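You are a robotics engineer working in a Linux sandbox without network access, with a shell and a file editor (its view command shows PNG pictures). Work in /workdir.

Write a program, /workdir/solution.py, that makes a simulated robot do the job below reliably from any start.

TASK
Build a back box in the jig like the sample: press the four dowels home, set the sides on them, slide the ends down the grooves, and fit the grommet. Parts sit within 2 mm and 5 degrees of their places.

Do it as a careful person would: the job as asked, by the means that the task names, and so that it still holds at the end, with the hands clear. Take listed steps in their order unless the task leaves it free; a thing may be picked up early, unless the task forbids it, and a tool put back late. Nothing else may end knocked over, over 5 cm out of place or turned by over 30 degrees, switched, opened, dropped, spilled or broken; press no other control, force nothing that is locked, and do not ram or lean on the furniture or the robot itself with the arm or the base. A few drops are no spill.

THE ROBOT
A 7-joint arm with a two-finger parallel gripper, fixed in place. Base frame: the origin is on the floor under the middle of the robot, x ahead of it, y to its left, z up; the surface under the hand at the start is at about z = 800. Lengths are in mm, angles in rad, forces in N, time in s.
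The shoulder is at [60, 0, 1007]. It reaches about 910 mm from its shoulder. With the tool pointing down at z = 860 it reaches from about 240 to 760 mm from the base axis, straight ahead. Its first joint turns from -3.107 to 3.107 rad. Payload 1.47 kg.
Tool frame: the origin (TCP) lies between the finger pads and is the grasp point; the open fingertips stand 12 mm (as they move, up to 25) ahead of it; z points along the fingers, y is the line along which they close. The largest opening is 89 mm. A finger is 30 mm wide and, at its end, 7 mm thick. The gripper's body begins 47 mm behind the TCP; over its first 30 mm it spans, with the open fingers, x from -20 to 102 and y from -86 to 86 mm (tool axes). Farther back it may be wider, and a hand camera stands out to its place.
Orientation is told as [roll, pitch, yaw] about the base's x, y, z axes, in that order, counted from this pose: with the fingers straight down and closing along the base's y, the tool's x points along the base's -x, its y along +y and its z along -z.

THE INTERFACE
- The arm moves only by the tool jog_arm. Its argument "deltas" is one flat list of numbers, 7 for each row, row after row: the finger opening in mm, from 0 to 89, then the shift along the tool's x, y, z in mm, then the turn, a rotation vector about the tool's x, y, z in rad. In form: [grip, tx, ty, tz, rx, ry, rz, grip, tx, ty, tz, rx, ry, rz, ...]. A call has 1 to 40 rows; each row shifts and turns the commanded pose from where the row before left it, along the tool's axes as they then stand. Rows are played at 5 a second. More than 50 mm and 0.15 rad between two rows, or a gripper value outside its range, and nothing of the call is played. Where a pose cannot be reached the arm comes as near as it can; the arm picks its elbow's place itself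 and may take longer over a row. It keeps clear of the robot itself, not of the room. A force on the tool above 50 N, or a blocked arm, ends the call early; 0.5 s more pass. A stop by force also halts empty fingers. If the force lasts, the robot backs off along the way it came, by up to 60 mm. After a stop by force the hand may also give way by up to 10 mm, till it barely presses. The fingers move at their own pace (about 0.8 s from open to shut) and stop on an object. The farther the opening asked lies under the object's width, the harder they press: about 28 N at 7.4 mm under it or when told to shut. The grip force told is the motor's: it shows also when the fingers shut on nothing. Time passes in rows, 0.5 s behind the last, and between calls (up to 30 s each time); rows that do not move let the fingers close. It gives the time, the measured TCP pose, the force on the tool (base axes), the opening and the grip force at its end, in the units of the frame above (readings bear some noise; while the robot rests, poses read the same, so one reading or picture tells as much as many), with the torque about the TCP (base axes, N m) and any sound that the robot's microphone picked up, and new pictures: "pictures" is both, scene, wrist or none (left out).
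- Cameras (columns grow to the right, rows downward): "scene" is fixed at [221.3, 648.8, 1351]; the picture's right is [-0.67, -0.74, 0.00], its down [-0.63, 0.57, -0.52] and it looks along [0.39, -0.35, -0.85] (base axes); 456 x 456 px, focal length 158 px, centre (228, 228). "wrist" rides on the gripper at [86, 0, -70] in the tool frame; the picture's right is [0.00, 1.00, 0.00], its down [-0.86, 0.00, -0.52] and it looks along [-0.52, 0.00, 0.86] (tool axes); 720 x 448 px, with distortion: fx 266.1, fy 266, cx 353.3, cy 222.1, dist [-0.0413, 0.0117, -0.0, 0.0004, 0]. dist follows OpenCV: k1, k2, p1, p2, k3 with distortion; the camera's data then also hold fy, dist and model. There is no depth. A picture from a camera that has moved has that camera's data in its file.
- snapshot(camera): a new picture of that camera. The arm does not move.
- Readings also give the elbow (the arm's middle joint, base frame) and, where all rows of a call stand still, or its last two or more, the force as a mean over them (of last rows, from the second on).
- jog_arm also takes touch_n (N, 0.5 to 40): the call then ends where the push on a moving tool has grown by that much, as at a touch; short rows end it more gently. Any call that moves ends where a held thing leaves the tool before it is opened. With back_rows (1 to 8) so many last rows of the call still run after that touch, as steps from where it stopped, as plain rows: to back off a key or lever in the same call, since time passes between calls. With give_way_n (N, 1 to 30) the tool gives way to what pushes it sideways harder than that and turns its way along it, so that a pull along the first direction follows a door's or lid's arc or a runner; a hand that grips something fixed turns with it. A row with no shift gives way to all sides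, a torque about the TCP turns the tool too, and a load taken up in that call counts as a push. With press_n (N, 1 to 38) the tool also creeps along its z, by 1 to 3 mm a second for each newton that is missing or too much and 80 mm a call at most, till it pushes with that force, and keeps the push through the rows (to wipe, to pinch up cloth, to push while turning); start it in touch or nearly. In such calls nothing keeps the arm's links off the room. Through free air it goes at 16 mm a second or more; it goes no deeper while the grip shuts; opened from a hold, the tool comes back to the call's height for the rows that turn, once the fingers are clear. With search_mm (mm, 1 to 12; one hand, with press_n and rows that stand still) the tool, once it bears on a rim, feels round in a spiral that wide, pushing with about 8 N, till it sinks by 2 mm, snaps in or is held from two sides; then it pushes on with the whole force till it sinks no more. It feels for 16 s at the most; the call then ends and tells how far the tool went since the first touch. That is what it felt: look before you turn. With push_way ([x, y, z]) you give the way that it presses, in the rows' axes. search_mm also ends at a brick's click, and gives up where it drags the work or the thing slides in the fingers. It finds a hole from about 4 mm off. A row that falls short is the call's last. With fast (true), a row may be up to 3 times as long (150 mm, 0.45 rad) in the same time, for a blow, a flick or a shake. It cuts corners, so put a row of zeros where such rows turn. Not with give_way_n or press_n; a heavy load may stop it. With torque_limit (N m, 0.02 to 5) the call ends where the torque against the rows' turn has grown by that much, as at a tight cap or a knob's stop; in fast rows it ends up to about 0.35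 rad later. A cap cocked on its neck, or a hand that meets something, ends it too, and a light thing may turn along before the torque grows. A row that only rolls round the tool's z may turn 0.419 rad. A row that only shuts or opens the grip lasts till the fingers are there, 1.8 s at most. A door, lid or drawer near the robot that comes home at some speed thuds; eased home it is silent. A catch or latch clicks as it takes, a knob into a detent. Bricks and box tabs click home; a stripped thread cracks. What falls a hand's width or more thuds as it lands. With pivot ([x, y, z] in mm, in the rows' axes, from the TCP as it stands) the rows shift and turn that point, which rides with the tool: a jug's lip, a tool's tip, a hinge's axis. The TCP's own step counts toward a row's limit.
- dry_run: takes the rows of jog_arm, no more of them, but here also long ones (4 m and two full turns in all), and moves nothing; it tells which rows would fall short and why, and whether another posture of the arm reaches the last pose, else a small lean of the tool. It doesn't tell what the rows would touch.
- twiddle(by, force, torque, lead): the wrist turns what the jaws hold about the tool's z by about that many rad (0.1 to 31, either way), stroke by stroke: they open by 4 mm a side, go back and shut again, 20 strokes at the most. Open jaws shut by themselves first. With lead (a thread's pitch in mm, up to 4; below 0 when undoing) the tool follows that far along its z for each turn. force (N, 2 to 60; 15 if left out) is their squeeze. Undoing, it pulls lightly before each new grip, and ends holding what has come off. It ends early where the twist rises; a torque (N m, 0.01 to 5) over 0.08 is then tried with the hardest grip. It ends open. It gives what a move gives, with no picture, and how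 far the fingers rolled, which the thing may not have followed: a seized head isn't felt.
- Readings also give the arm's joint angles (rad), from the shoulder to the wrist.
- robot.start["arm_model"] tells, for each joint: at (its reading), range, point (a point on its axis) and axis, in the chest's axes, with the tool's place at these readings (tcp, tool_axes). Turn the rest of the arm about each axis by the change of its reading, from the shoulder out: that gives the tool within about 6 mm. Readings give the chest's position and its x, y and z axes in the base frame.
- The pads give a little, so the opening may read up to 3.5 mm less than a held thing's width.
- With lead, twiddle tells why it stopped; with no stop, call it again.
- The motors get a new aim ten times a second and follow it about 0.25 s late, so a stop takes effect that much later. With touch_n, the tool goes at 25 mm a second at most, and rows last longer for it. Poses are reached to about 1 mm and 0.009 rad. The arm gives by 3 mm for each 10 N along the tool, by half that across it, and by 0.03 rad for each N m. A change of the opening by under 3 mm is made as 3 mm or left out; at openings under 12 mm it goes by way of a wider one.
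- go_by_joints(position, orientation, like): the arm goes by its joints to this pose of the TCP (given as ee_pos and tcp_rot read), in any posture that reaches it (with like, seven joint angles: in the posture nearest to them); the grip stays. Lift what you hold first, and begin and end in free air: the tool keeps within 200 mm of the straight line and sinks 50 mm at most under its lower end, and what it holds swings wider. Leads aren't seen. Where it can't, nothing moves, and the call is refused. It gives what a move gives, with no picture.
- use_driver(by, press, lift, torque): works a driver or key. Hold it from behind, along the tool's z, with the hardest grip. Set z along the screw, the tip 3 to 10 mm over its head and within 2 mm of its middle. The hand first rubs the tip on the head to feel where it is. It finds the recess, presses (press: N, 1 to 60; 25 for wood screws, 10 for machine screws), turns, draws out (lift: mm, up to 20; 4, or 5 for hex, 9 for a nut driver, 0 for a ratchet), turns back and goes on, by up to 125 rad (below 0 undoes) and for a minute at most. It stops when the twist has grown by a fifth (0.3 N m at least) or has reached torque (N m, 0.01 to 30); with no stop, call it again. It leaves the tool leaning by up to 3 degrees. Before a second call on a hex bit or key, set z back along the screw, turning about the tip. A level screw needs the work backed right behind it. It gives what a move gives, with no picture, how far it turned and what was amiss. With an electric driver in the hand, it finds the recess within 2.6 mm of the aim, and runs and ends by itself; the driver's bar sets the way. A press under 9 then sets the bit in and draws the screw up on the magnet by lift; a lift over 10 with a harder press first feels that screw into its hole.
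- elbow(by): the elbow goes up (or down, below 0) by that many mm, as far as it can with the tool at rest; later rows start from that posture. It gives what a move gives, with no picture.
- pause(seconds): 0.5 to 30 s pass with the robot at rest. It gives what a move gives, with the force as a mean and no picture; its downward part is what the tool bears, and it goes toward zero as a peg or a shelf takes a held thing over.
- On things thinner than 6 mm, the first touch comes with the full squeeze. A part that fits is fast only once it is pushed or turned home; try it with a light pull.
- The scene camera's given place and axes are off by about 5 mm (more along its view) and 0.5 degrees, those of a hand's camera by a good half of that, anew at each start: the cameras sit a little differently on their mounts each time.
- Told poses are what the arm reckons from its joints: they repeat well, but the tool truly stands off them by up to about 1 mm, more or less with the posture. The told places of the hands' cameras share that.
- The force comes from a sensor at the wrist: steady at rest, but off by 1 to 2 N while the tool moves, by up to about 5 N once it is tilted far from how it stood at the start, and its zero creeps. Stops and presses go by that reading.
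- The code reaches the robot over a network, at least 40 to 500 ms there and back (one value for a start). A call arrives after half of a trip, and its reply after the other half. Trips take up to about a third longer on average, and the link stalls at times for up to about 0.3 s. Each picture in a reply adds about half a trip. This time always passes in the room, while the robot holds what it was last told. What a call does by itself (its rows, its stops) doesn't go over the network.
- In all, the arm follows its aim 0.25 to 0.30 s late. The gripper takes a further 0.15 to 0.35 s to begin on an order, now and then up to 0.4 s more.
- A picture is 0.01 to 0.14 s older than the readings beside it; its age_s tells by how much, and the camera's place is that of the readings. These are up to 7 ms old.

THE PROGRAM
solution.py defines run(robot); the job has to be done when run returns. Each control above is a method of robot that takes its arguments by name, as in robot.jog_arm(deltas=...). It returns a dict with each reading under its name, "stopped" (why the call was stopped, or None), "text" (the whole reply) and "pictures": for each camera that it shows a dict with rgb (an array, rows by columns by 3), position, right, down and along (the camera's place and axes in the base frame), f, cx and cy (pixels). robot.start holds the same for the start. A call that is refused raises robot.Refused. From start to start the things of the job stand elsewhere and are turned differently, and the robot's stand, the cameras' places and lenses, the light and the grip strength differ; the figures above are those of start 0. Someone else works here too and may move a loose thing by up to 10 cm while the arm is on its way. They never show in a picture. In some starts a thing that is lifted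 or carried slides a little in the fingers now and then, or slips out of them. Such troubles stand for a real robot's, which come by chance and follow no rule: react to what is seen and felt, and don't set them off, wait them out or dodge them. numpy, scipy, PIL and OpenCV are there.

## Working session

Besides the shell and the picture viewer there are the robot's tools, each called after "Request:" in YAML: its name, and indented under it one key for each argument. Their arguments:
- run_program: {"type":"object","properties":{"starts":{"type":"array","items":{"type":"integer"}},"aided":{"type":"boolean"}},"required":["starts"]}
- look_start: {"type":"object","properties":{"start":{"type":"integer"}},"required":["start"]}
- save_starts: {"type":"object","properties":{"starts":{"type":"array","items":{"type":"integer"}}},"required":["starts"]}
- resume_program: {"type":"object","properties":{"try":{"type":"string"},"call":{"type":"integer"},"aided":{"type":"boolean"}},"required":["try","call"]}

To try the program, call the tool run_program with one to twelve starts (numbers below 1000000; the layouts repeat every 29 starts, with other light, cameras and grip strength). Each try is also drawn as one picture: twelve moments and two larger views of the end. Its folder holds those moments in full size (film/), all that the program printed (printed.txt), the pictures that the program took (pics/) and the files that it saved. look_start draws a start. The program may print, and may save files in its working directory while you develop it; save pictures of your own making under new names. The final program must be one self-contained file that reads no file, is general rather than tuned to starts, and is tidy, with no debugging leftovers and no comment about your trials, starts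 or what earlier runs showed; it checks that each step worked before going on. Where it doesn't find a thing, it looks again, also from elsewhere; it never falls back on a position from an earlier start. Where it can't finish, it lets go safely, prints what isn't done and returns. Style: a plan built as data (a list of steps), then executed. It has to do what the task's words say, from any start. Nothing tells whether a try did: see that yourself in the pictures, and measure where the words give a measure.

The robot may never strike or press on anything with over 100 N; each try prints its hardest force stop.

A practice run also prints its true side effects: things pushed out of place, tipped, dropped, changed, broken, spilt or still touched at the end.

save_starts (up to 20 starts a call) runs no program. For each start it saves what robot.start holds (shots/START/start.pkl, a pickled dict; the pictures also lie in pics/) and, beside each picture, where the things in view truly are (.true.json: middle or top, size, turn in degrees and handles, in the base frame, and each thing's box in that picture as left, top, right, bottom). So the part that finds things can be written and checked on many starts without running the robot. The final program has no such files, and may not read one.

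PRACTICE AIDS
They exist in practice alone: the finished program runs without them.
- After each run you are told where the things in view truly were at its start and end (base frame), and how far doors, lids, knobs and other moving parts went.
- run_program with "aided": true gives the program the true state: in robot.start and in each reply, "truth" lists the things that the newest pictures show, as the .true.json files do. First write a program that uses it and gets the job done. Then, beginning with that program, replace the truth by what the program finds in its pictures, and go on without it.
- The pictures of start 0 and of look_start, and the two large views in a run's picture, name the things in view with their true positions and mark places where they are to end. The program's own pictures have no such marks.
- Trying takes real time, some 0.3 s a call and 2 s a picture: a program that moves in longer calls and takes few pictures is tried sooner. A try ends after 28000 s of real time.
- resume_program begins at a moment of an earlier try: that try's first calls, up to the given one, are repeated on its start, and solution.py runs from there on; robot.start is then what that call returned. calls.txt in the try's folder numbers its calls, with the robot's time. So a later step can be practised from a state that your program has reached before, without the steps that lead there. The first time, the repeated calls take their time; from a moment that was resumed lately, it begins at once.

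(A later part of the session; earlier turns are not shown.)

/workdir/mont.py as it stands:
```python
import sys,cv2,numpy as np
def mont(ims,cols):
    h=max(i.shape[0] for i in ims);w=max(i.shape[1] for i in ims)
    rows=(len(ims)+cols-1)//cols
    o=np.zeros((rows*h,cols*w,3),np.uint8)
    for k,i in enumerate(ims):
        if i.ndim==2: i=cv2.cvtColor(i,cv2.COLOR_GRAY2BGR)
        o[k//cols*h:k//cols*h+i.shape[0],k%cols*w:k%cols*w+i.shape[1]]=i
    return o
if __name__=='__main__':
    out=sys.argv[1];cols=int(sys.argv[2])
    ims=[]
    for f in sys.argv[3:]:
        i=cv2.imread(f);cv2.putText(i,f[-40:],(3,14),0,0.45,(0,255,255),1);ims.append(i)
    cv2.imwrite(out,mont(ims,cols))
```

View /workdir/v/a.png

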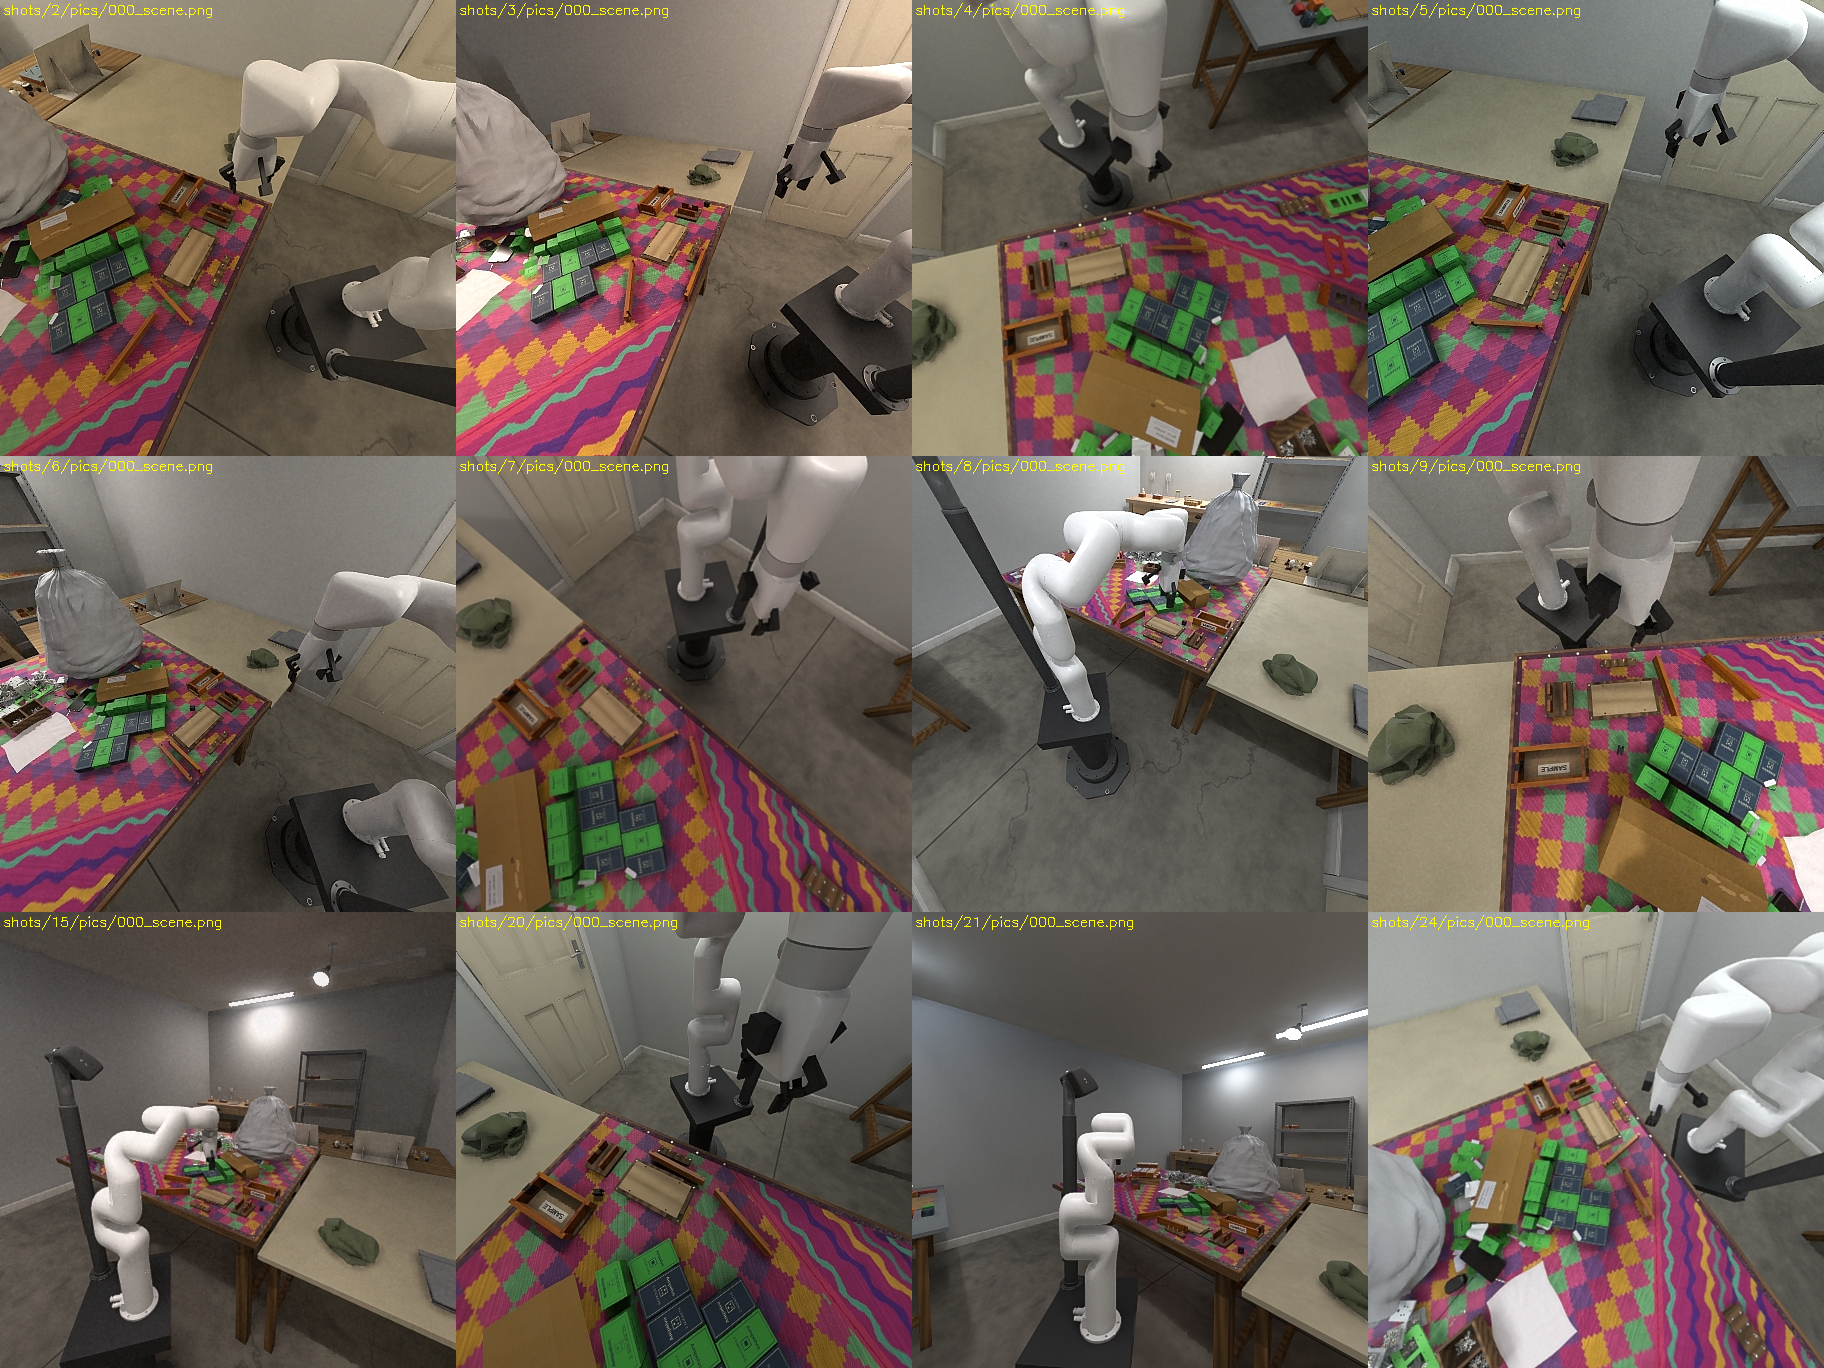

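View /workdir/v/b.png

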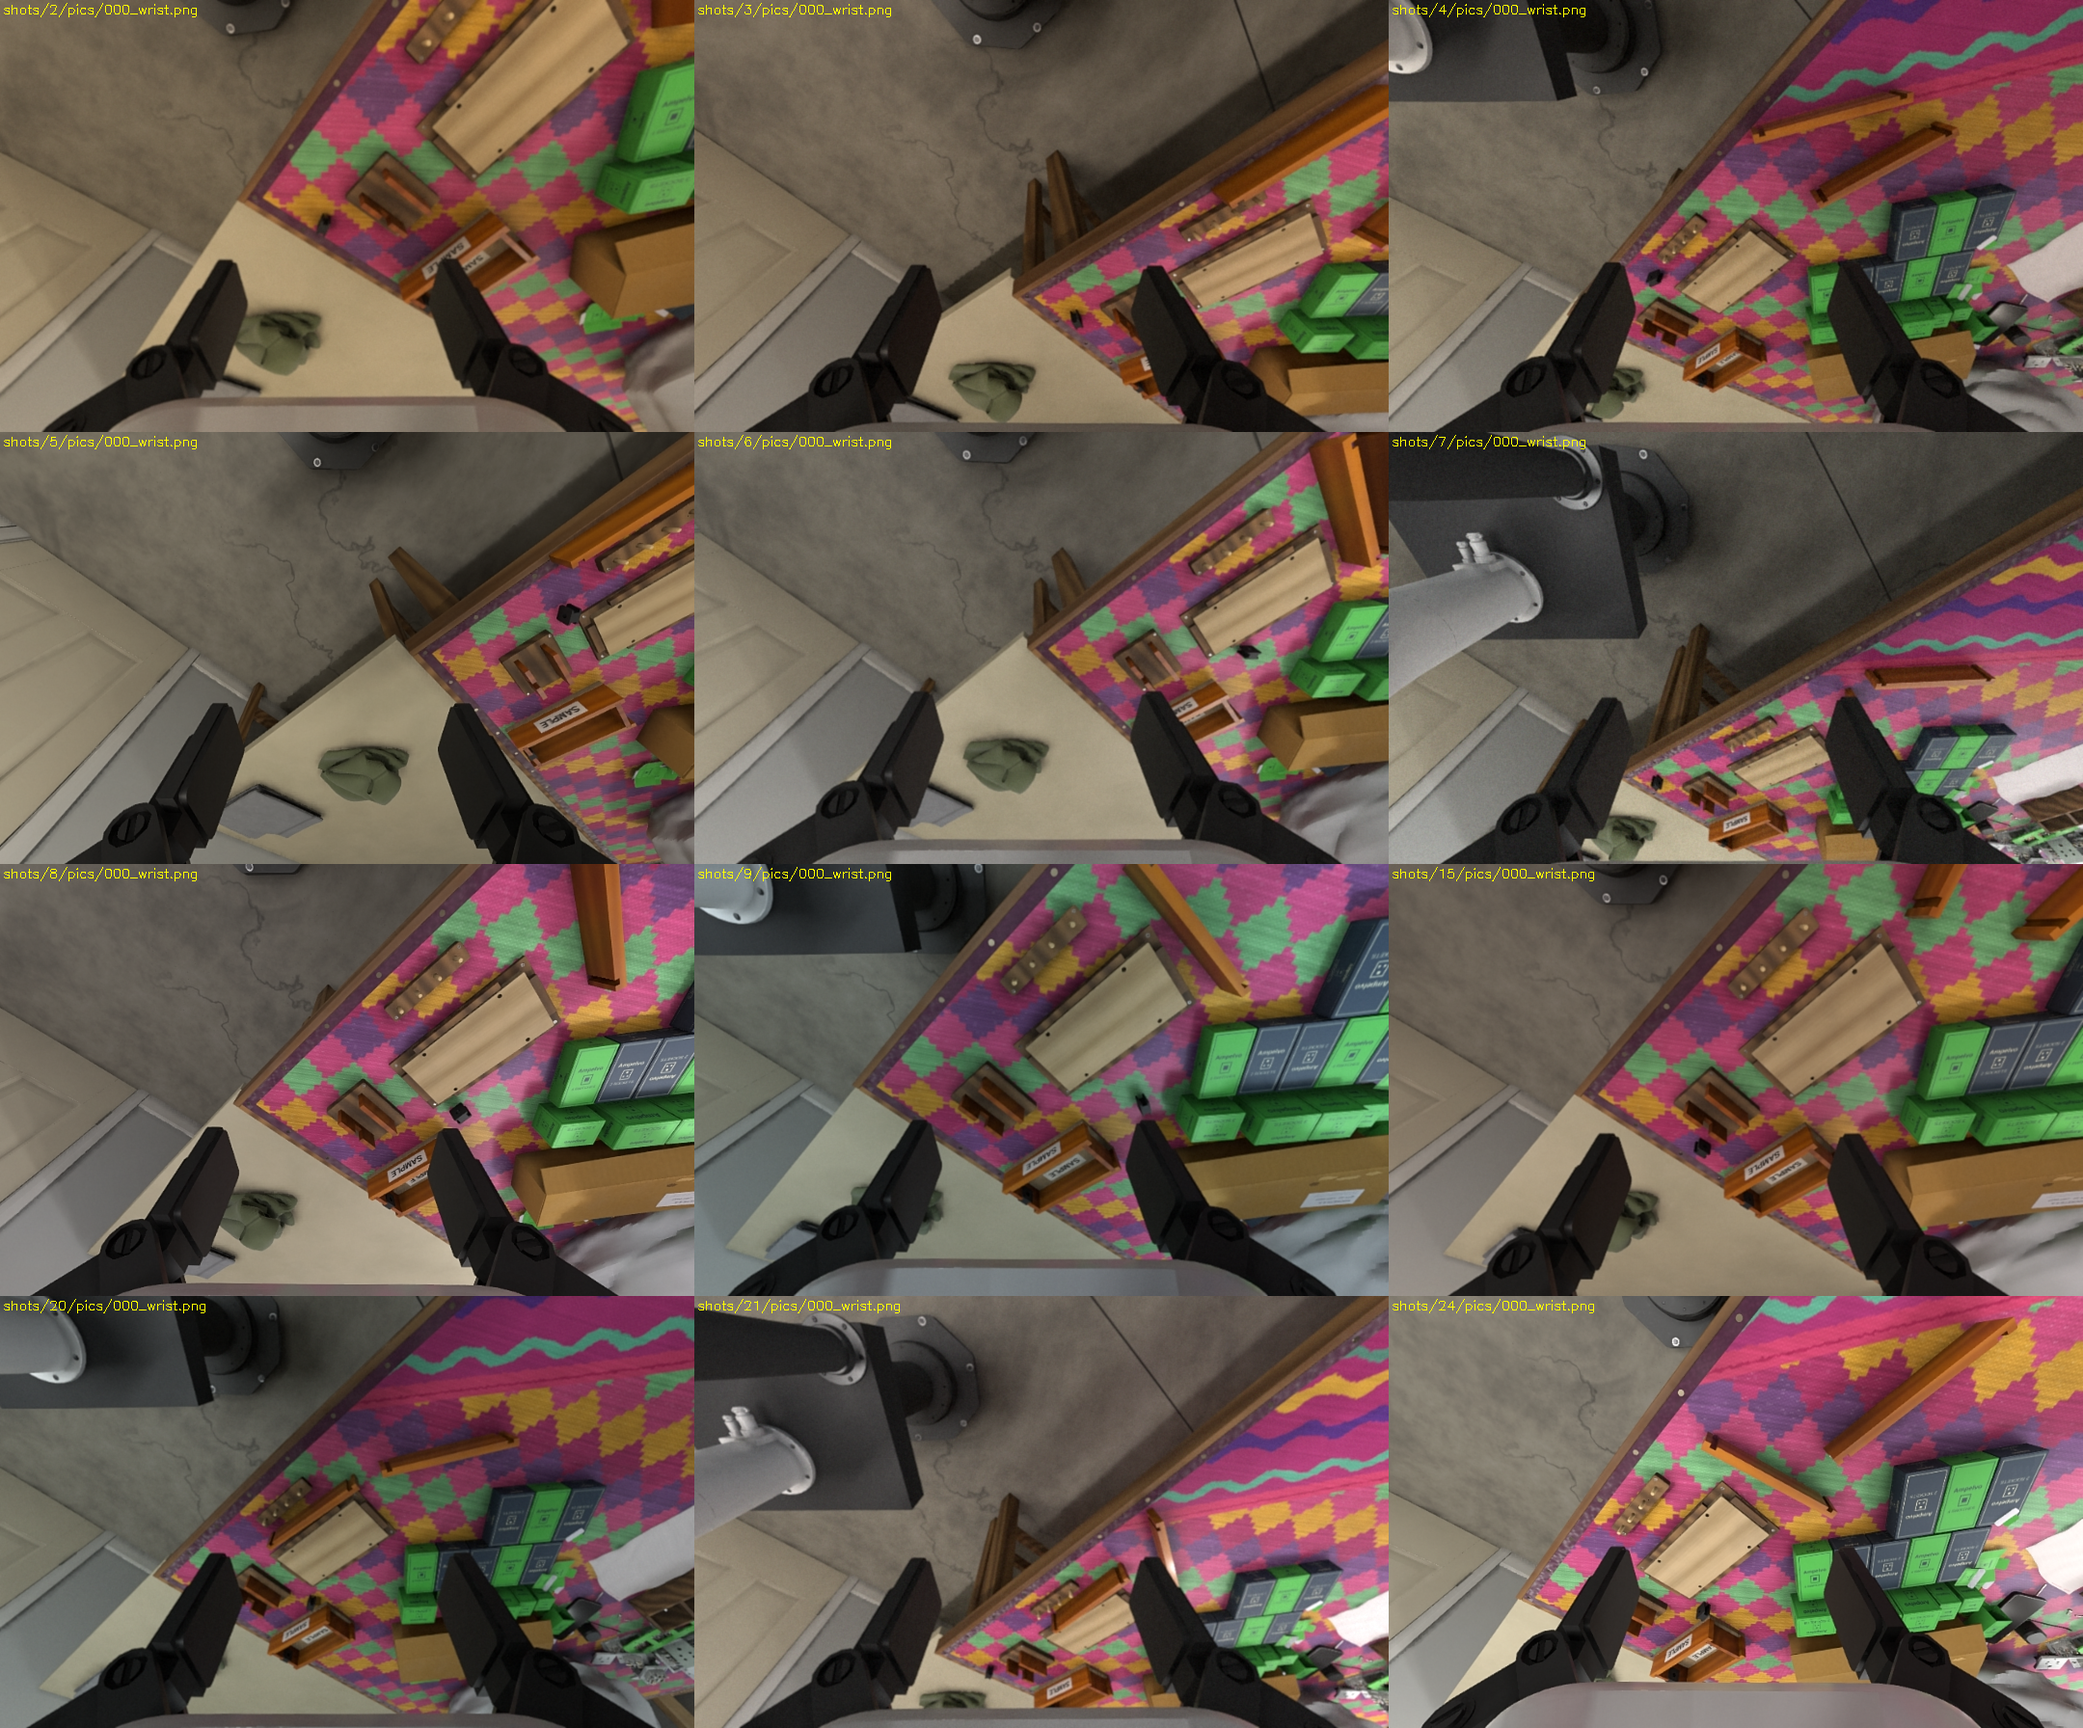

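```bash
cd /workdir; cat > base.py <<'E'
import numpy as np, cv2, pickle, time
from scipy.spatial.transform import Rotation as Rot
R0=np.diag([-1.,1,-1])
def rot_of(rpy): return Rot.from_euler('xyz',rpy).as_matrix()@R0
def Rz(a): return Rot.from_euler('z',a).as_matrix()
def down(yaw,tilt=0.,roll=0.): return Rz(yaw)@Rot.from_euler('y',tilt).as_matrix()@Rot.from_euler('x',roll).as_matrix()@R0
class Arm:
    def __init__(s,robot):
        s.r=robot; s.take(robot.start); s.grip=89.; s.log=[]
    def take(s,o):
        s.o=o; s.p=np.array(o['ee_pos'],float); s.R=rot_of(o['tcp_rot']); return o
    def rows(s,p,R,step=40,turn=0.14,p0=None,R_0=None):
        p0=s.p if p0 is None else p0; Ra=s.R if R_0 is None else R_0
        rv=Rot.from_matrix(Ra.T@R).as_rotvec(); d=np.array(p)-p0
        n=max(1,int(np.ceil(max(np.linalg.norm(d)/step,np.linalg.norm(rv)/turn))))
        out=[];Rc=Ra
        for i in range(n):
            out.append([s.grip,*(Rc.T@d/n),*(rv/n)]); Rc=Rc@Rot.from_rotvec(rv/n).as_matrix()
        return out
    def jog(s,rows,**k):
        o=s.take(s.r.jog_arm(deltas=[float(v) for r in rows for v in r],**k))
        s.log.append({a:b for a,b in o.items()})
        return o
    def go(s,p,R,step=40,**k):
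        rows=s.rows(p,R,step)
        while len(rows)>40:
            s.jog(rows[:40]); rows=rows[40:]
        o=s.jog(rows,**k)
        print('go',np.round(p,1),'err',np.round(s.p-p,2),np.round(Rot.from_matrix(s.R@R.T).as_rotvec(),4),o['stopped'],o['time_s'],o['contact_force'],o['joint angles'])
        return o
    def snap(s):
        o=s.r.snapshot(camera='wrist'); s.log.append(o); return o
E
cat > ex1.py <<'E'
def run(robot):
    A=Arm(robot)
    T=robot.start['truth']
    if isinstance(T,dict): T=T['things']
    g=lambda n:[t for t in T if t['name']==n]
    b=g('plywood back')[0]; c=np.array(b['centre']); a=np.radians(b['yaw'])
    L=lambda x,y,z: np.array([c[0],c[1],0])+Rz(a)@[x,y,0]+[0,0,z]
    def look(p,yaw,tilt=0):
        A.go(np.array([A.p[0],A.p[1],max(A.p[2],930)]),A.R)
        A.go(np.array([p[0],p[1],max(p[2],930)]),down(yaw,tilt))
        A.go(p,down(yaw,tilt))
        o=A.snap()
        return o
    y0=a+np.pi/2
    o=look(L(0,0,1000),y0); print(o['text'])
    look(L(0,0,880),y0)
    look(L(0,-125,860),y0)
    look(L(205,-15,880),y0)
    look(L(205,-15,880),a)
    look(L(226,169,900),y0)
    look(L(160,169,890),a)
    look(L(290,169,900),a)
    gr=g('cable grommet')[0]; p=np.array(gr['centre']);p[2]=850; ga=np.radians(gr['yaw'])
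    for k in range(2):
        look(p,(ga+k*np.pi/2+np.pi/2)%np.pi-np.pi/2)
    for sd in g('grooved side'):
        p=np.array(sd['centre']);p[2]=880; ga=np.radians(sd['yaw'])
        look(p,(ga+np.pi/2)%np.pi-np.pi/2)
        look(p,(ga+np.pi/2+np.pi/2)%np.pi-np.pi/2)
    print(A.o['text'])
    pickle.dump(A.log,open('log.pkl','wb'))
E
cat base.py ex1.py > solution.py
```

```text
(no output)
```

Request:
run_program:
  starts: [1]
  aided: true

```text
start 1: the program ran to its end; ended at 65 s after 56 calls; force stops 0; side effects: none; picture: runs/004_start1/film.png
truly, at the start (base frame, mm): grooved side middle [244.0, 558.0, 821.0], turned 37.0 degrees; grooved side middle [119.0, 595.0, 821.0], turned 32.0 degrees; plain end middle [513.0, 358.0, 825.0], turned -38.0 degrees; notched end middle [550.0, 328.0, 825.0], turned -38.0 degrees; cable grommet middle [420.0, 339.0, 813.0], turned -171.0 degrees; wooden dowel middle [267.0, 412.0, 817.0], turned -38.0 degrees; wooden dowel middle [291.0, 393.0, 817.0], turned -38.0 degrees; wooden dowel middle [314.0, 375.0, 817.0], turned -38.0 degrees; wooden dowel middle [338.0, 356.0, 817.0], turned -38.0 degrees; plywood back middle [380.0, 482.0, 811.0], turned -38.0 degrees; sample box middle [662.0, 476.0, 826.0], turned -38.0 degrees; four-switch carton middle [405.0, 670.0, 815.0], turned 106.0 degrees; three-socket carton middle [495.0, 689.0, 829.0], turned -76.0 degrees
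truly, at the end (base frame, mm): grooved side middle [244.0, 558.0, 821.0], turned 37.0 degrees; grooved side middle [119.0, 595.0, 821.0], turned 32.0 degrees; plain end middle [513.0, 358.0, 825.0], turned -38.0 degrees; notched end middle [550.0, 328.0, 825.0], turned -38.0 degrees; cable grommet middle [420.0, 339.0, 813.0], turned -171.0 degrees; wooden dowel middle [267.0, 412.0, 817.0], turned -38.0 degrees; wooden dowel middle [291.0, 393.0, 817.0], turned -38.0 degrees; wooden dowel middle [314.0, 375.0, 817.0], turned -38.0 degrees; two-socket carton middle [256.0, 784.0, 815.0], turned -74.0 degrees; four-switch carton middle [240.0, 841.0, 815.0], turned 106.0 degrees; plywood back middle [380.0, 482.0, 811.0], turned -38.0 degrees; four-switch carton middle [405.0, 670.0, 815.0], turned 106.0 degrees; two-socket carton middle [389.0, 727.0, 815.0], turned 105.0 degrees; two-socket carton middle [373.0, 784.0, 815.0], turned -74.0 degrees; two-socket carton middle [224.0, 898.0, 815.0], turned -75.0 degrees; four-switch carton middle [358.0, 841.0, 815.0], turned 105.0 degrees
truly, parts that move: shipping carton lid turns from 0 (shut) to 170 (open) degrees: -0 at the start, -0 to -0 on the way, -0 at the end
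 0.977, 2.011, -0.192, 1.023, -2.396]
go [420. 339. 930.] err [-0.5  0.7  0. ] [ 0.0003 -0.002   0.0037] None 41.2 [0.0, -0.1, -0.1] [0.012, 0.162, 0.78, 2.007, -0.134, 1.021, -0.874]
go [420. 339. 850.] err [-0.2  0.  -0.2] [-0.0023  0.0017 -0.0013] None 42.5 [0.1, -0.1, 0.6] [0.068, 0.309, 0.721, 2.1, -0.276, 0.829, -0.771]
go [419.8 339.  930. ] err [-0.6 -0.6  0.5] [ 0.0023 -0.0017  0.    ] None 44.0 [0.1, -0.3, 0.5] [0.017, 0.159, 0.771, 2.011, -0.131, 1.021, -0.874]
go [244. 558. 930.] err [ 0.6  0.9 -0.3] [-0.003   0.004   0.0002] None 47.9 [0.1, -0.2, 0.3] [0.487, 0.682, 1.04, 1.545, -0.6, 1.271, -2.175]
go [244. 558. 880.] err [ 0.1 -0.5  0.1] [-0.0016 -0.0012 -0.0018] None 48.9 [0.2, -0.4, 0.4] [0.492, 0.724, 0.997, 1.625, -0.654, 1.159, -2.136]
go [244.1 557.5 930. ] err [-0.8 -0.8 -0.4] [ 0.0018 -0.0024  0.002 ] None 50.2 [-0.2, -0.3, 0.2] [0.482, 0.665, 1.038, 1.564, -0.597, 1.257, -2.171]
go [244. 558. 930.] err [0.7 0.9 0.2] [-0.0012  0.0016 -0.002 ] None 53.3 [0.1, -0.1, 0.2] [0.67, 0.541, 0.745, 1.564, -0.384, 1.19, -0.726]
go [244. 558. 880.] err [-0.2  0.2  0.2] [ 0.0024  0.0018 -0.002 ] None 54.4 [0.0, -0.1, 0.7] [0.656, 0.599, 0.745, 1.644, -0.447, 1.075, -0.686]
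go [243.8 558.2 930. ] err [ 0.1 -0.1 -0.5] [ 0.0016  0.0012 -0.    ] None 55.7 [0.4, -0.3, 0.0] [0.648, 0.545, 0.773, 1.576, -0.398, 1.183, -0.716]
go [119. 595. 930.] err [-0.3 -0.2  0. ] [-0.0011  0.0017  0.0065] None 58.6 [0.2, -0.3, 0.1] [0.744, 0.702, 1.019, 1.499, -0.609, 1.283, -1.876]
go [119. 595. 880.] err [-0.3 -0.3 -1. ] [-0.0011  0.0017 -0.0035] None 59.6 [0.1, -0.3, 0.3] [0.75, 0.752, 0.972, 1.571, -0.656, 1.176, -1.836]
go [118.7 594.7 930. ] err [ 0.2 -0.6  0.2] [ 0.0028 -0.0006 -0.    ] None 61.0 [0.1, -0.3, 0.1] [0.744, 0.695, 1.012, 1.504, -0.6, 1.278, -1.869]
go [119. 595. 930.] err [-0.9  0.5  0.9] [ 0.0016 -0.0025 -0.0037] None 64.0 [0.1, -0.4, -0.2] [0.909, 0.576, 0.747, 1.515, -0.412, 1.21, -0.403]
go [119. 595. 880.] err [ 0.5  0.1 -0.6] [-0.0042 -0.0027  0.0073] None 65.1 [0.1, -0.2, 0.3] [0.916, 0.632, 0.717, 1.581, -0.452, 1.103, -0.391]
time_s: 65.1
ee_pos: [119.5, 595.1, 879.4]
tcp_rot: [0.0, -0.005, -1.005]
contact_force: [0.1, -0.2, 0.3]
torque: [0.04, 0.02, 0.0]
width: 88.8
gripper_force: 0.0
joint angles: [0.916, 0.632, 0.717, 1.581, -0.452, 1.103, -0.391]
elbow: [156.9, 184.1, 1220.0]
joints allow a turn about the tool's z of: [3.665, -2.967]
chest position: [-0.1, 0.1, 1006.9]
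chest axes: [[1.0, 0.0, 0.0], [0.0, 1.0, 0.0], [0.0, 0.0, 1.0]]
```

```bash
cd /workdir; ls runs/004_start1 runs/004_start1/*/; cat runs/004_start1/printed.txt | cut -c1-170 | head -50; head -c 600 runs/004_start1/calls.txt
```

```text
runs/004_start1:
calls.txt
film
film.png
log.pkl
pics
printed.txt
solution.py

runs/004_start1/film/:
00_0s.png
01_5s.png
02_10s.png
03_22s.png
04_27s.png
05_32s.png
06_38s.png
07_44s.png
08_49s.png
09_60s.png
10_65s.png
11_65s.png

runs/004_start1/pics/:
000_scene.json
000_scene.png
000_wrist.json
000_wrist.png
004_wrist.json
004_wrist.png
009_wrist.json
009_wrist.png
014_wrist.json
014_wrist.png
019_wrist.json
019_wrist.png
024_wrist.json
024_wrist.png
028_wrist.json
028_wrist.png
033_wrist.json
033_wrist.png
038_wrist.json
038_wrist.png
042_wrist.json
042_wrist.png
047_wrist.json
047_wrist.png
052_wrist.json
052_wrist.png
058_wrist.json
058_wrist.png
063_wrist.json
063_wrist.png
068_wrist.json
068_wrist.png
go [ 415.1  335.7 1072.9] err [0.  0.1 0. ] [0. 0. 0.] None 0.8 [0.1, -0.1, 0.0] [0.728, 0.033, 0.031, 1.698, -0.002, 1.41, -2.384]
go [ 380.  482. 1000.] err [0.  0.5 0. ] [-0.0032  0.0025  0.0034] None 2.9 [-0.1, -0.1, 0.4] [0.82, 0.37, 0.208, 1.471, -0.077, 1.312, -3.019]
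go [ 380.  482. 1000.] err [-0.1 -0.5  0.3] [0.0042 0.0005 0.0004] None 3.9 [0.1, 0.2, 0.4] [0.815, 0.36, 0.208, 1.489, -0.072, 1.297, -3.019]
taken
go [ 379.9  481.5 1000.3] err [0. 0. 0.] [0.0012 0.0016 0.    ] None 5.0 [0.2, -0.1, 0.1] [0.815, 0.358, 0.208, 1.491, -0.072, 1.297, -3.021]
go [380. 482. 930.] err [ 0.1 -0.2 -0.3] [-0.0027 -0.0067 -0.0006] None 6.1 [0.0, -0.1, 0.3] [0.808, 0.4, 0.213, 1.634, -0.099, 1.117, -3.0]
go [380. 482. 880.] err [1. 0. 1.] [0.     0.     0.0004] None 7.2 [0.2, -0.1, 0.5] [0.833, 0.45, 0.178, 1.7, -0.091, 0.998, -3.007]
go [381. 482. 930.] err [-0.8  0.1 -1.3] [-0.0003  0.0028  0.001 ] None 8.5 [0.0, -0.4, -0.5] [0.822, 0.401, 0.195, 1.632, -0.084, 1.117, -3.012]
go [303.  383.5 930. ] err [ 0.26 -0.4   0.1 ] [0.     0.     0.0014] None 10.1 [0.2, -0.1, 0.2] [0.777, -0.012, 0.229, 2.164, 0.003, 0.988, -3.047]
go [303.  383.5 860. ] err [-0.24  0.9   0.2 ] [-0.0016  0.0012 -0.0066] None 11.2 [0.1, -0.1, 0.2] [0.773, 0.101, 0.236, 2.253, -0.033, 0.791, -3.011]
go [302.8 384.4 930. ] err [-1.4 -0.5  0.2] [ 0.0031 -0.0025 -0.001 ] None 12.5 [0.1, -0.3, 0.2] [0.763, -0.014, 0.246, 2.166, 0.005, 0.988, -3.037]
go [532.3 344.  930. ] err [ 1.19  0.43 -0.4 ] [ 0.0028  0.0003 -0.0036] None 15.0 [-0.1, 0.1, 0.2] [-0.147, 0.663, 1.04, 1.567, -0.592, 1.255, -3.058]
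go [532.3 344.  880. ] err [-0.31 -0.27  0.3 ] [0.     0.     0.0054] None 16.1 [0.3, -0.4, 0.2] [-0.138, 0.71, 0.995, 1.644, -0.642, 1.148, -3.032]
go [532.  343.7 930. ] err [0.4 0.4 0.1] [-0.0048 -0.0013  0.    ] None 17.4 [0.6, -0.4, -0.4] [-0.14, 0.656, 1.031, 1.569, -0.588, 1.258, -3.065]
go [532.3 344.  930. ] err [-0.31  0.03  0.3 ] [ 0.0018  0.0024 -0.0018] None 20.5 [0.0, -0.2, 0.1] [0.038, 0.522, 0.745, 1.59, -0.372, 1.176, -1.616]
go [532.3 344.  880. ] err [ 0.49  0.23 -0.6 ] [ 0.0003 -0.0028  0.0002] None 21.6 [0.2, -0.1, 0.2] [0.056, 0.576, 0.71, 1.66, -0.422, 1.061, -1.585]
go [532.8 344.2 930. ] err [-0.4 -0.4  0. ] [-0.0016  0.0012  0.002 ] None 22.9 [0.0, -0.6, 0.1] [0.045, 0.52, 0.738, 1.592, -0.374, 1.175, -1.616]
go [662.1 476.  930. ] err [-46.44 -47.33  -0.7 ] [ 1.400e-03 -2.000e-04 -5.566e-01] None 25.3 [0.5, -0.4, -0.2] [0.562, 1.201, 0.651, 0.318, -0.604, 1.681, -2.74]
go [662.1 476.  900. ] err [-46.24 -46.43  30.1 ] [ 0.0034 -0.0013 -0.5486] None 26.2 [-0.1, 0.1, 0.1] [0.548, 1.182, 0.649, 0.358, -0.597, 1.665, -2.738]
go [615.9 429.6 930.1] err [-0.2  0.2 -0.2] [-0.0004  0.0009 -0.    ] None 27.3 [-0.1, 0.0, 0.2] [0.538, 1.168, 0.651, 0.391, -0.593, 1.653, -2.731]
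go [610.1 516.7 930. ] err [  4.67 -84.87  -0.4 ] [ 0.0014 -0.0045  1.0022] None 28.2 [-0.2, 0.0, -0.1] [0.539, 1.152, 0.597, 0.415, -0.541, 1.634, -2.71]
go [610.1 516.7 890. ] err [  2.67 -81.37  36.3 ] [ 0.0014 -0.0035  0.9392] None 29.2 [0.1, -0.2, 0.1] [0.56, 1.173, 0.588, 0.379, -0.539, 1.644, -2.649]
go [612.8 435.3 930. ] err [-0.6 -0.1 -0.7] [ 0.0005 -0.0019  0.    ] None 30.4 [0.1, -0.2, 0.0] [0.574, 1.183, 0.581, 0.342, -0.536, 1.662, -2.658]
go [712.6 436.6 930. ] err [-99.97  -1.53  -0.2 ] [-0.     -0.0053  0.9302] None 31.5 [-0.2, -0.1, 0.1] [0.567, 1.175, 0.578, 0.361, -0.532, 1.653, -2.648]
go [712.6 436.6 900. ] err [-98.87  -2.43  29.3 ] [ 5.000e-04 -7.500e-03  9.122e-01] None 32.4 [0.1, 0.0, 0.1] [0.557, 1.143, 0.518, 0.421, -0.471, 1.621, -2.63]
go [613.7 434.2 930. ] err [ 0.2 -1.   0.1] [-0.0005  0.0019  0.001 ] None 33.5 [-0.1, 0.1, 0.2] [0.564, 1.154, 0.518, 0.393, -0.473, 1.635, -2.635]
go [420. 339. 930.] err [-0.5  0.6 -0.5] [-0.004  -0.0006  0.0019] None 35.8 [0.1, -0.3, 0.1] [-0.164, 0.208, 0.976, 2.002, -0.202, 1.033, -2.393]
go [420. 339. 850.] err [0.  0.8 0.1] [ 0.003   0.0005 -0.0051] None 36.9 [-0.2, -0.2, 0.3] [-0.082, 0.36, 0.883, 2.096, -0.368, 0.845, -2.276]
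go [420.  339.8 930. ] err [ 0.6 -1.2 -0.2] [ 0.0021 -0.0007 -0.002 ] None 38.2 [0.2, -0.2, 0.2] [-0.173, 0.201, 0.977, 2.011, -0.192, 1.023, -2.396]
go [420. 339. 930.] err [-0.5  0.7  0. ] [ 0.0003 -0.002   0.0037] None 41.2 [0.0, -0.1, -0.1] [0.012, 0.162, 0.78, 2.007, -0.134, 1.021, -0.874]
go [420. 339. 850.] err [-0.2  0.  -0.2] [-0.0023  0.0017 -0.0013] None 42.5 [0.1, -0.1, 0.6] [0.068, 0.309, 0.721, 2.1, -0.276, 0.829, -0.771]
go [419.8 339.  930. ] err [-0.6 -0.6  0.5] [ 0.0023 -0.0017  0.    ] None 44.0 [0.1, -0.3, 0.5] [0.017, 0.159, 0.771, 2.011, -0.131, 1.021, -0.874]
go [244. 558. 930.] err [ 0.6  0.9 -0.3] [-0.003   0.004   0.0002] None 47.9 [0.1, -0.2, 0.3] [0.487, 0.682, 1.04, 1.545, -0.6, 1.271, -2.175]
go [244. 558. 880.] err [ 0.1 -0.5  0.1] [-0.0016 -0.0012 -0.0018] None 48.9 [0.2, -0.4, 0.4] [0.492, 0.724, 0.997, 1.625, -0.654, 1.159, -2.136]
go [244.1 557.5 930. ] err [-0.8 -0.8 -0.4] [ 0.0018 -0.0024  0.002 ] None 50.2 [-0.2, -0.3, 0.2] [0.482, 0.665, 1.038, 1.564, -0.597, 1.257, -2.171]
go [244. 558. 930.] err [0.7 0.9 0.2] [-0.0012  0.0016 -0.002 ] None 53.3 [0.1, -0.1, 0.2] [0.67, 0.541, 0.745, 1.564, -0.384, 1.19, -0.726]
go [244. 558. 880.] err [-0.2  0.2  0.2] [ 0.0024  0.0018 -0.002 ] None 54.4 [0.0, -0.1, 0.7] [0.656, 0.599, 0.745, 1.644, -0.447, 1.075, -0.686]
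go [243.8 558.2 930. ] err [ 0.1 -0.1 -0.5] [ 0.0016  0.0012 -0.    ] None 55.7 [0.4, -0.3, 0.0] [0.648, 0.545, 0.773, 1.576, -0.398, 1.183, -0.716]
go [119. 595. 930.] err [-0.3 -0.2  0. ] [-0.0011  0.0017  0.0065] None 58.6 [0.2, -0.3, 0.1] [0.744, 0.702, 1.019, 1.499, -0.609, 1.283, -1.876]
go [119. 595. 880.] err [-0.3 -0.3 -1. ] [-0.0011  0.0017 -0.0035] None 59.6 [0.1, -0.3, 0.3] [0.75, 0.752, 0.972, 1.571, -0.656, 1.176, -1.836]
go [118.7 594.7 930. ] err [ 0.2 -0.6  0.2] [ 0.0028 -0.0006 -0.    ] None 61.0 [0.1, -0.3, 0.1] [0.744, 0.695, 1.012, 1.504, -0.6, 1.278, -1.869]
go [119. 595. 930.] err [-0.9  0.5  0.9] [ 0.0016 -0.0025 -0.0037] None 64.0 [0.1, -0.4, -0.2] [0.909, 0.576, 0.747, 1.515, -0.412, 1.21, -0.403]
go [119. 595. 880.] err [ 0.5  0.1 -0.6] [-0.0042 -0.0027  0.0073] None 65.1 [0.1, -0.2, 0.3] [0.916, 0.632, 0.717, 1.581, -0.452, 1.103, -0.391]
time_s: 65.1
ee_pos: [119.5, 595.1, 879.4]
tcp_rot: [0.0, -0.005, -1.005]
contact_force: [0.1, -0.2, 0.3]
torque: [0.04, 0.02, 0.0]
width: 88.8
gripper_force: 0.0
1 0.8 s jog_arm
2 2.9 s jog_arm
3 3.9 s jog_arm
4 4.0 s snapshot
5 5.0 s jog_arm
6 6.1 s jog_arm
7 7.2 s jog_arm
8 7.3 s snapshot
9 8.5 s jog_arm
10 10.1 s jog_arm
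11 11.2 s jog_arm
12 11.3 s snapshot
13 12.5 s jog_arm
14 15.0 s jog_arm
15 16.1 s jog_arm
16 16.3 s snapshot
17 17.4 s jog_arm
18 20.5 s jog_arm
19 21.6 s jog_arm
20 21.7 s snapshot
21 22.9 s jog_arm
22 25.3 s jog_arm
23 26.2 s jog_arm
24 26.3 s snapshot
25 27.3 s jog_arm
26 28.2 s jog_arm
27 29.2 s jog_arm
28 29.3 s snapshot
29 30.4 s jog_arm
30 31.5 s jog_arm
31 32.4 s jog_arm
32 32.5 s snapshot
33 33.5 s jog_arm
34 35.8 s jog_ar
```

View /workdir/runs/004_start1/film.png

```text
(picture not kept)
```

```bash
cd /workdir; P=runs/004_start1/pics; python3 mont.py v/a.png 2 $P/004_wrist.png $P/009_wrist.png $P/014_wrist.png $P/019_wrist.png $P/024_wrist.png $P/028_wrist.png;  python3 mont.py v/b.png 2 $P/042_wrist.png $P/047_wrist.png $P/052_wrist.png $P/058_wrist.png $P/063_wrist.png $P/068_wrist.png; ls -la --time-style=full-iso runs/004_start1 solution.py
```

```text
-rw-r--r-- 1 agent agent 2773 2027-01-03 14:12:59.660623549 +0000 solution.py

runs/004_start1:
total 14668
drwxr-xr-x 4 agent agent     4096 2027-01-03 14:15:11.619577425 +0000 .
drwxr-xr-x 4 agent agent     4096 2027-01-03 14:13:35.479581743 +0000 ..
-rw-r--r-- 1 agent agent     1004 1970-01-01 00:00:00.000000000 +0000 calls.txt
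drwxr-xr-x 2 agent agent     4096 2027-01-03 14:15:11.611577426 +0000 film
-rw-r--r-- 1 agent agent  1262672 1970-01-01 00:00:00.000000000 +0000 film.png
-rw-r--r-- 1 agent agent 13720559 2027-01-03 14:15:03.767577778 +0000 log.pkl
drwxr-xr-x 2 agent agent     4096 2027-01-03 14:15:03.739225633 +0000 pics
-rw-r--r-- 1 agent agent     6630 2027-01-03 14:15:03.747577779 +0000 printed.txt
-rw-r--r-- 1 agent agent     2773 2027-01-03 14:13:35.487434449 +0000 solution.py
```

View /workdir/v/a.png

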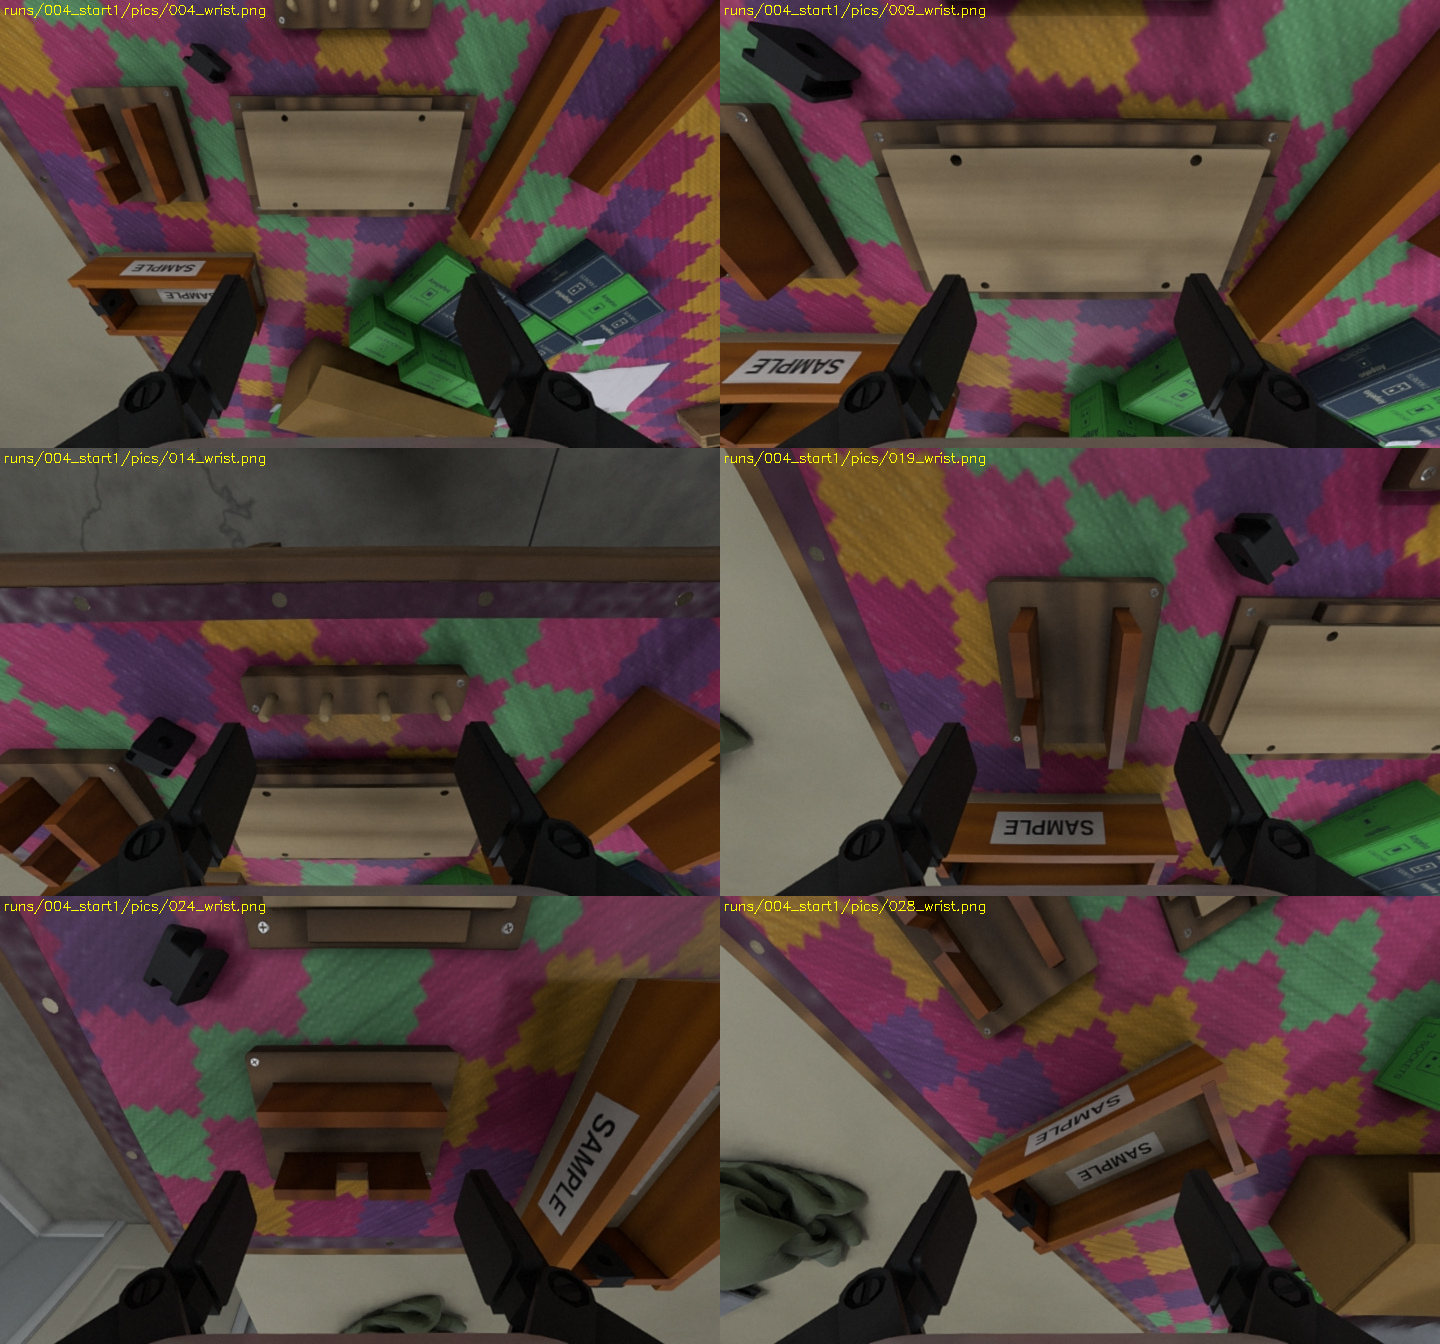

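View /workdir/v/b.png

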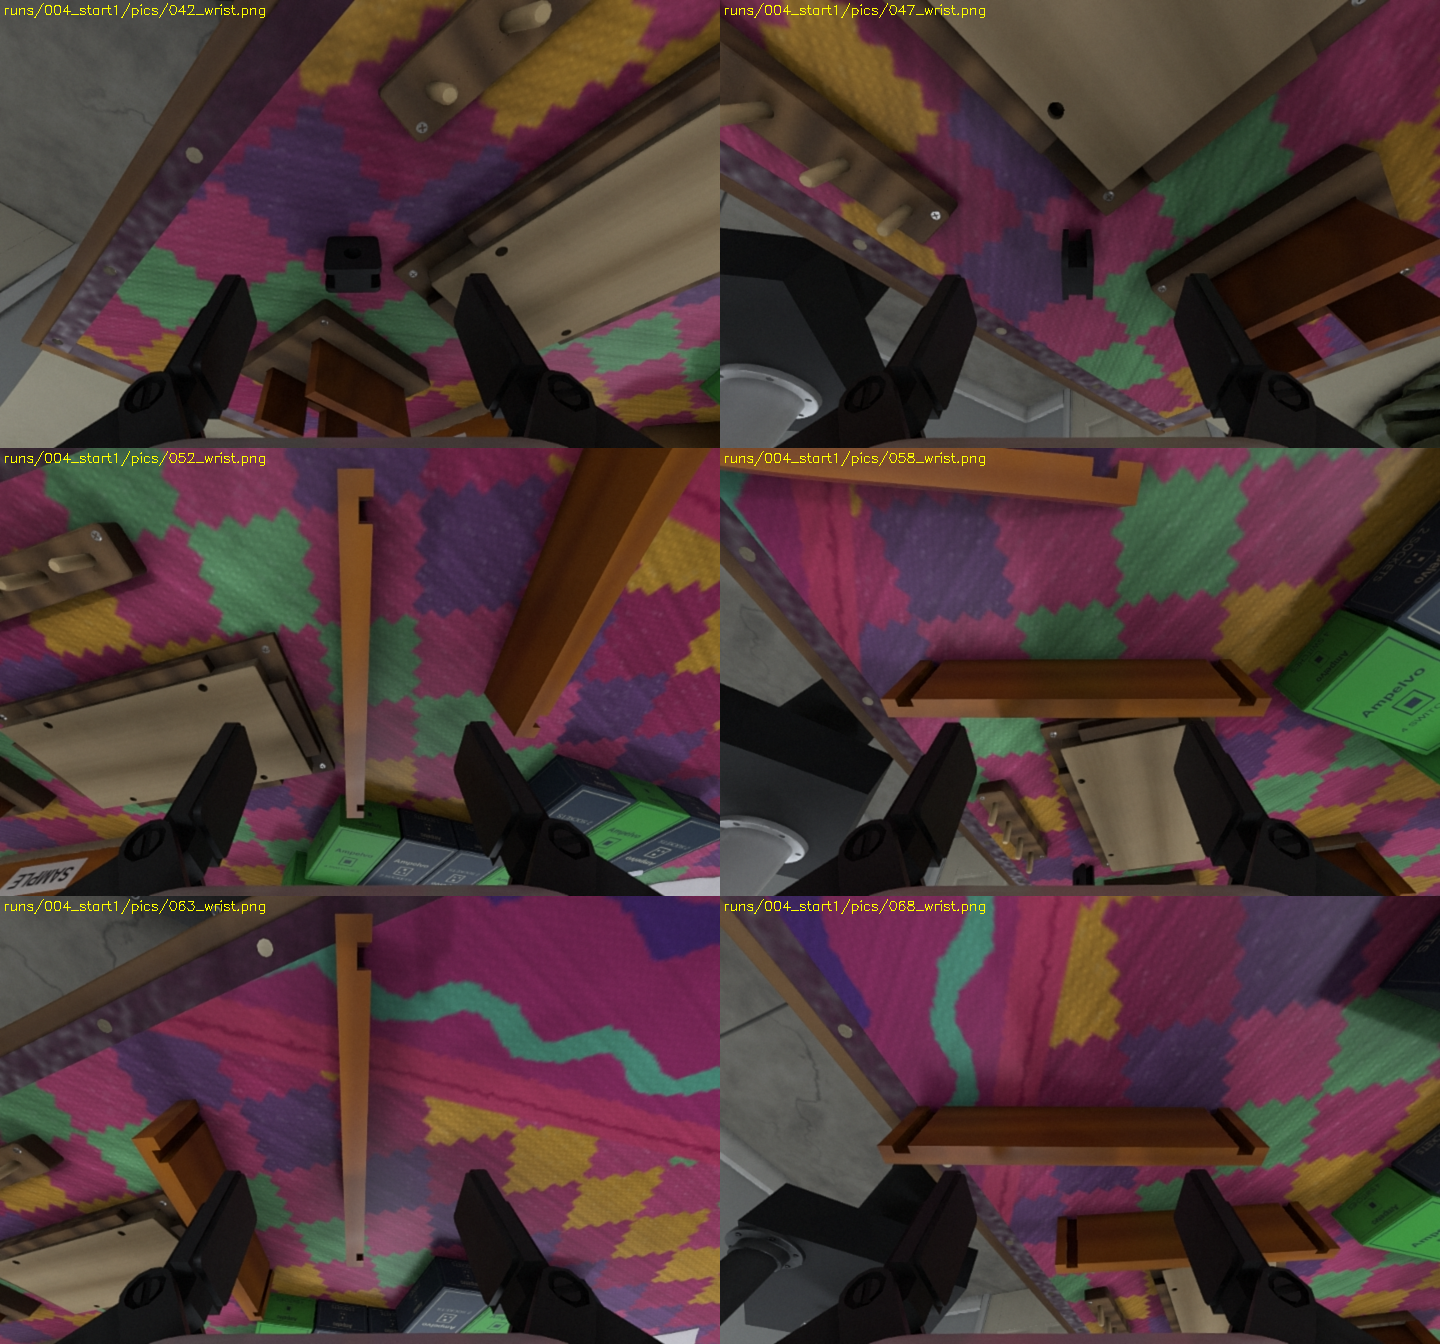

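```bash
cd /workdir; cat > zoom.py <<'E'
import sys,cv2,numpy as np
from mont import mont
def crop(f,x0,y0,x1,y1,z,gam=0.6):
    i=cv2.imread(f)[y0:y1,x0:x1]
    i=(255*(i/255.)**gam).astype(np.uint8)
    return cv2.resize(i,None,fx=z,fy=z,interpolation=cv2.INTER_CUBIC)
E
python3 -c "
from zoom import *
P='runs/004_start1/pics/'
cv2.imwrite('v/a.png',mont([crop(P+'042_wrist.png',300,215,410,315,5,.45),crop(P+'047_wrist.png',300,215,410,315,5,.45),crop(P+'009_wrist.png',20,10,140,110,5,.45),crop(P+'024_wrist.png',130,15,240,115,5,.45),crop(P+'019_wrist.png',480,50,590,150,5,.45),crop(P+'024_wrist.png',550,320,670,420,5,.45)],3))
"
```

```text
(no output)
```

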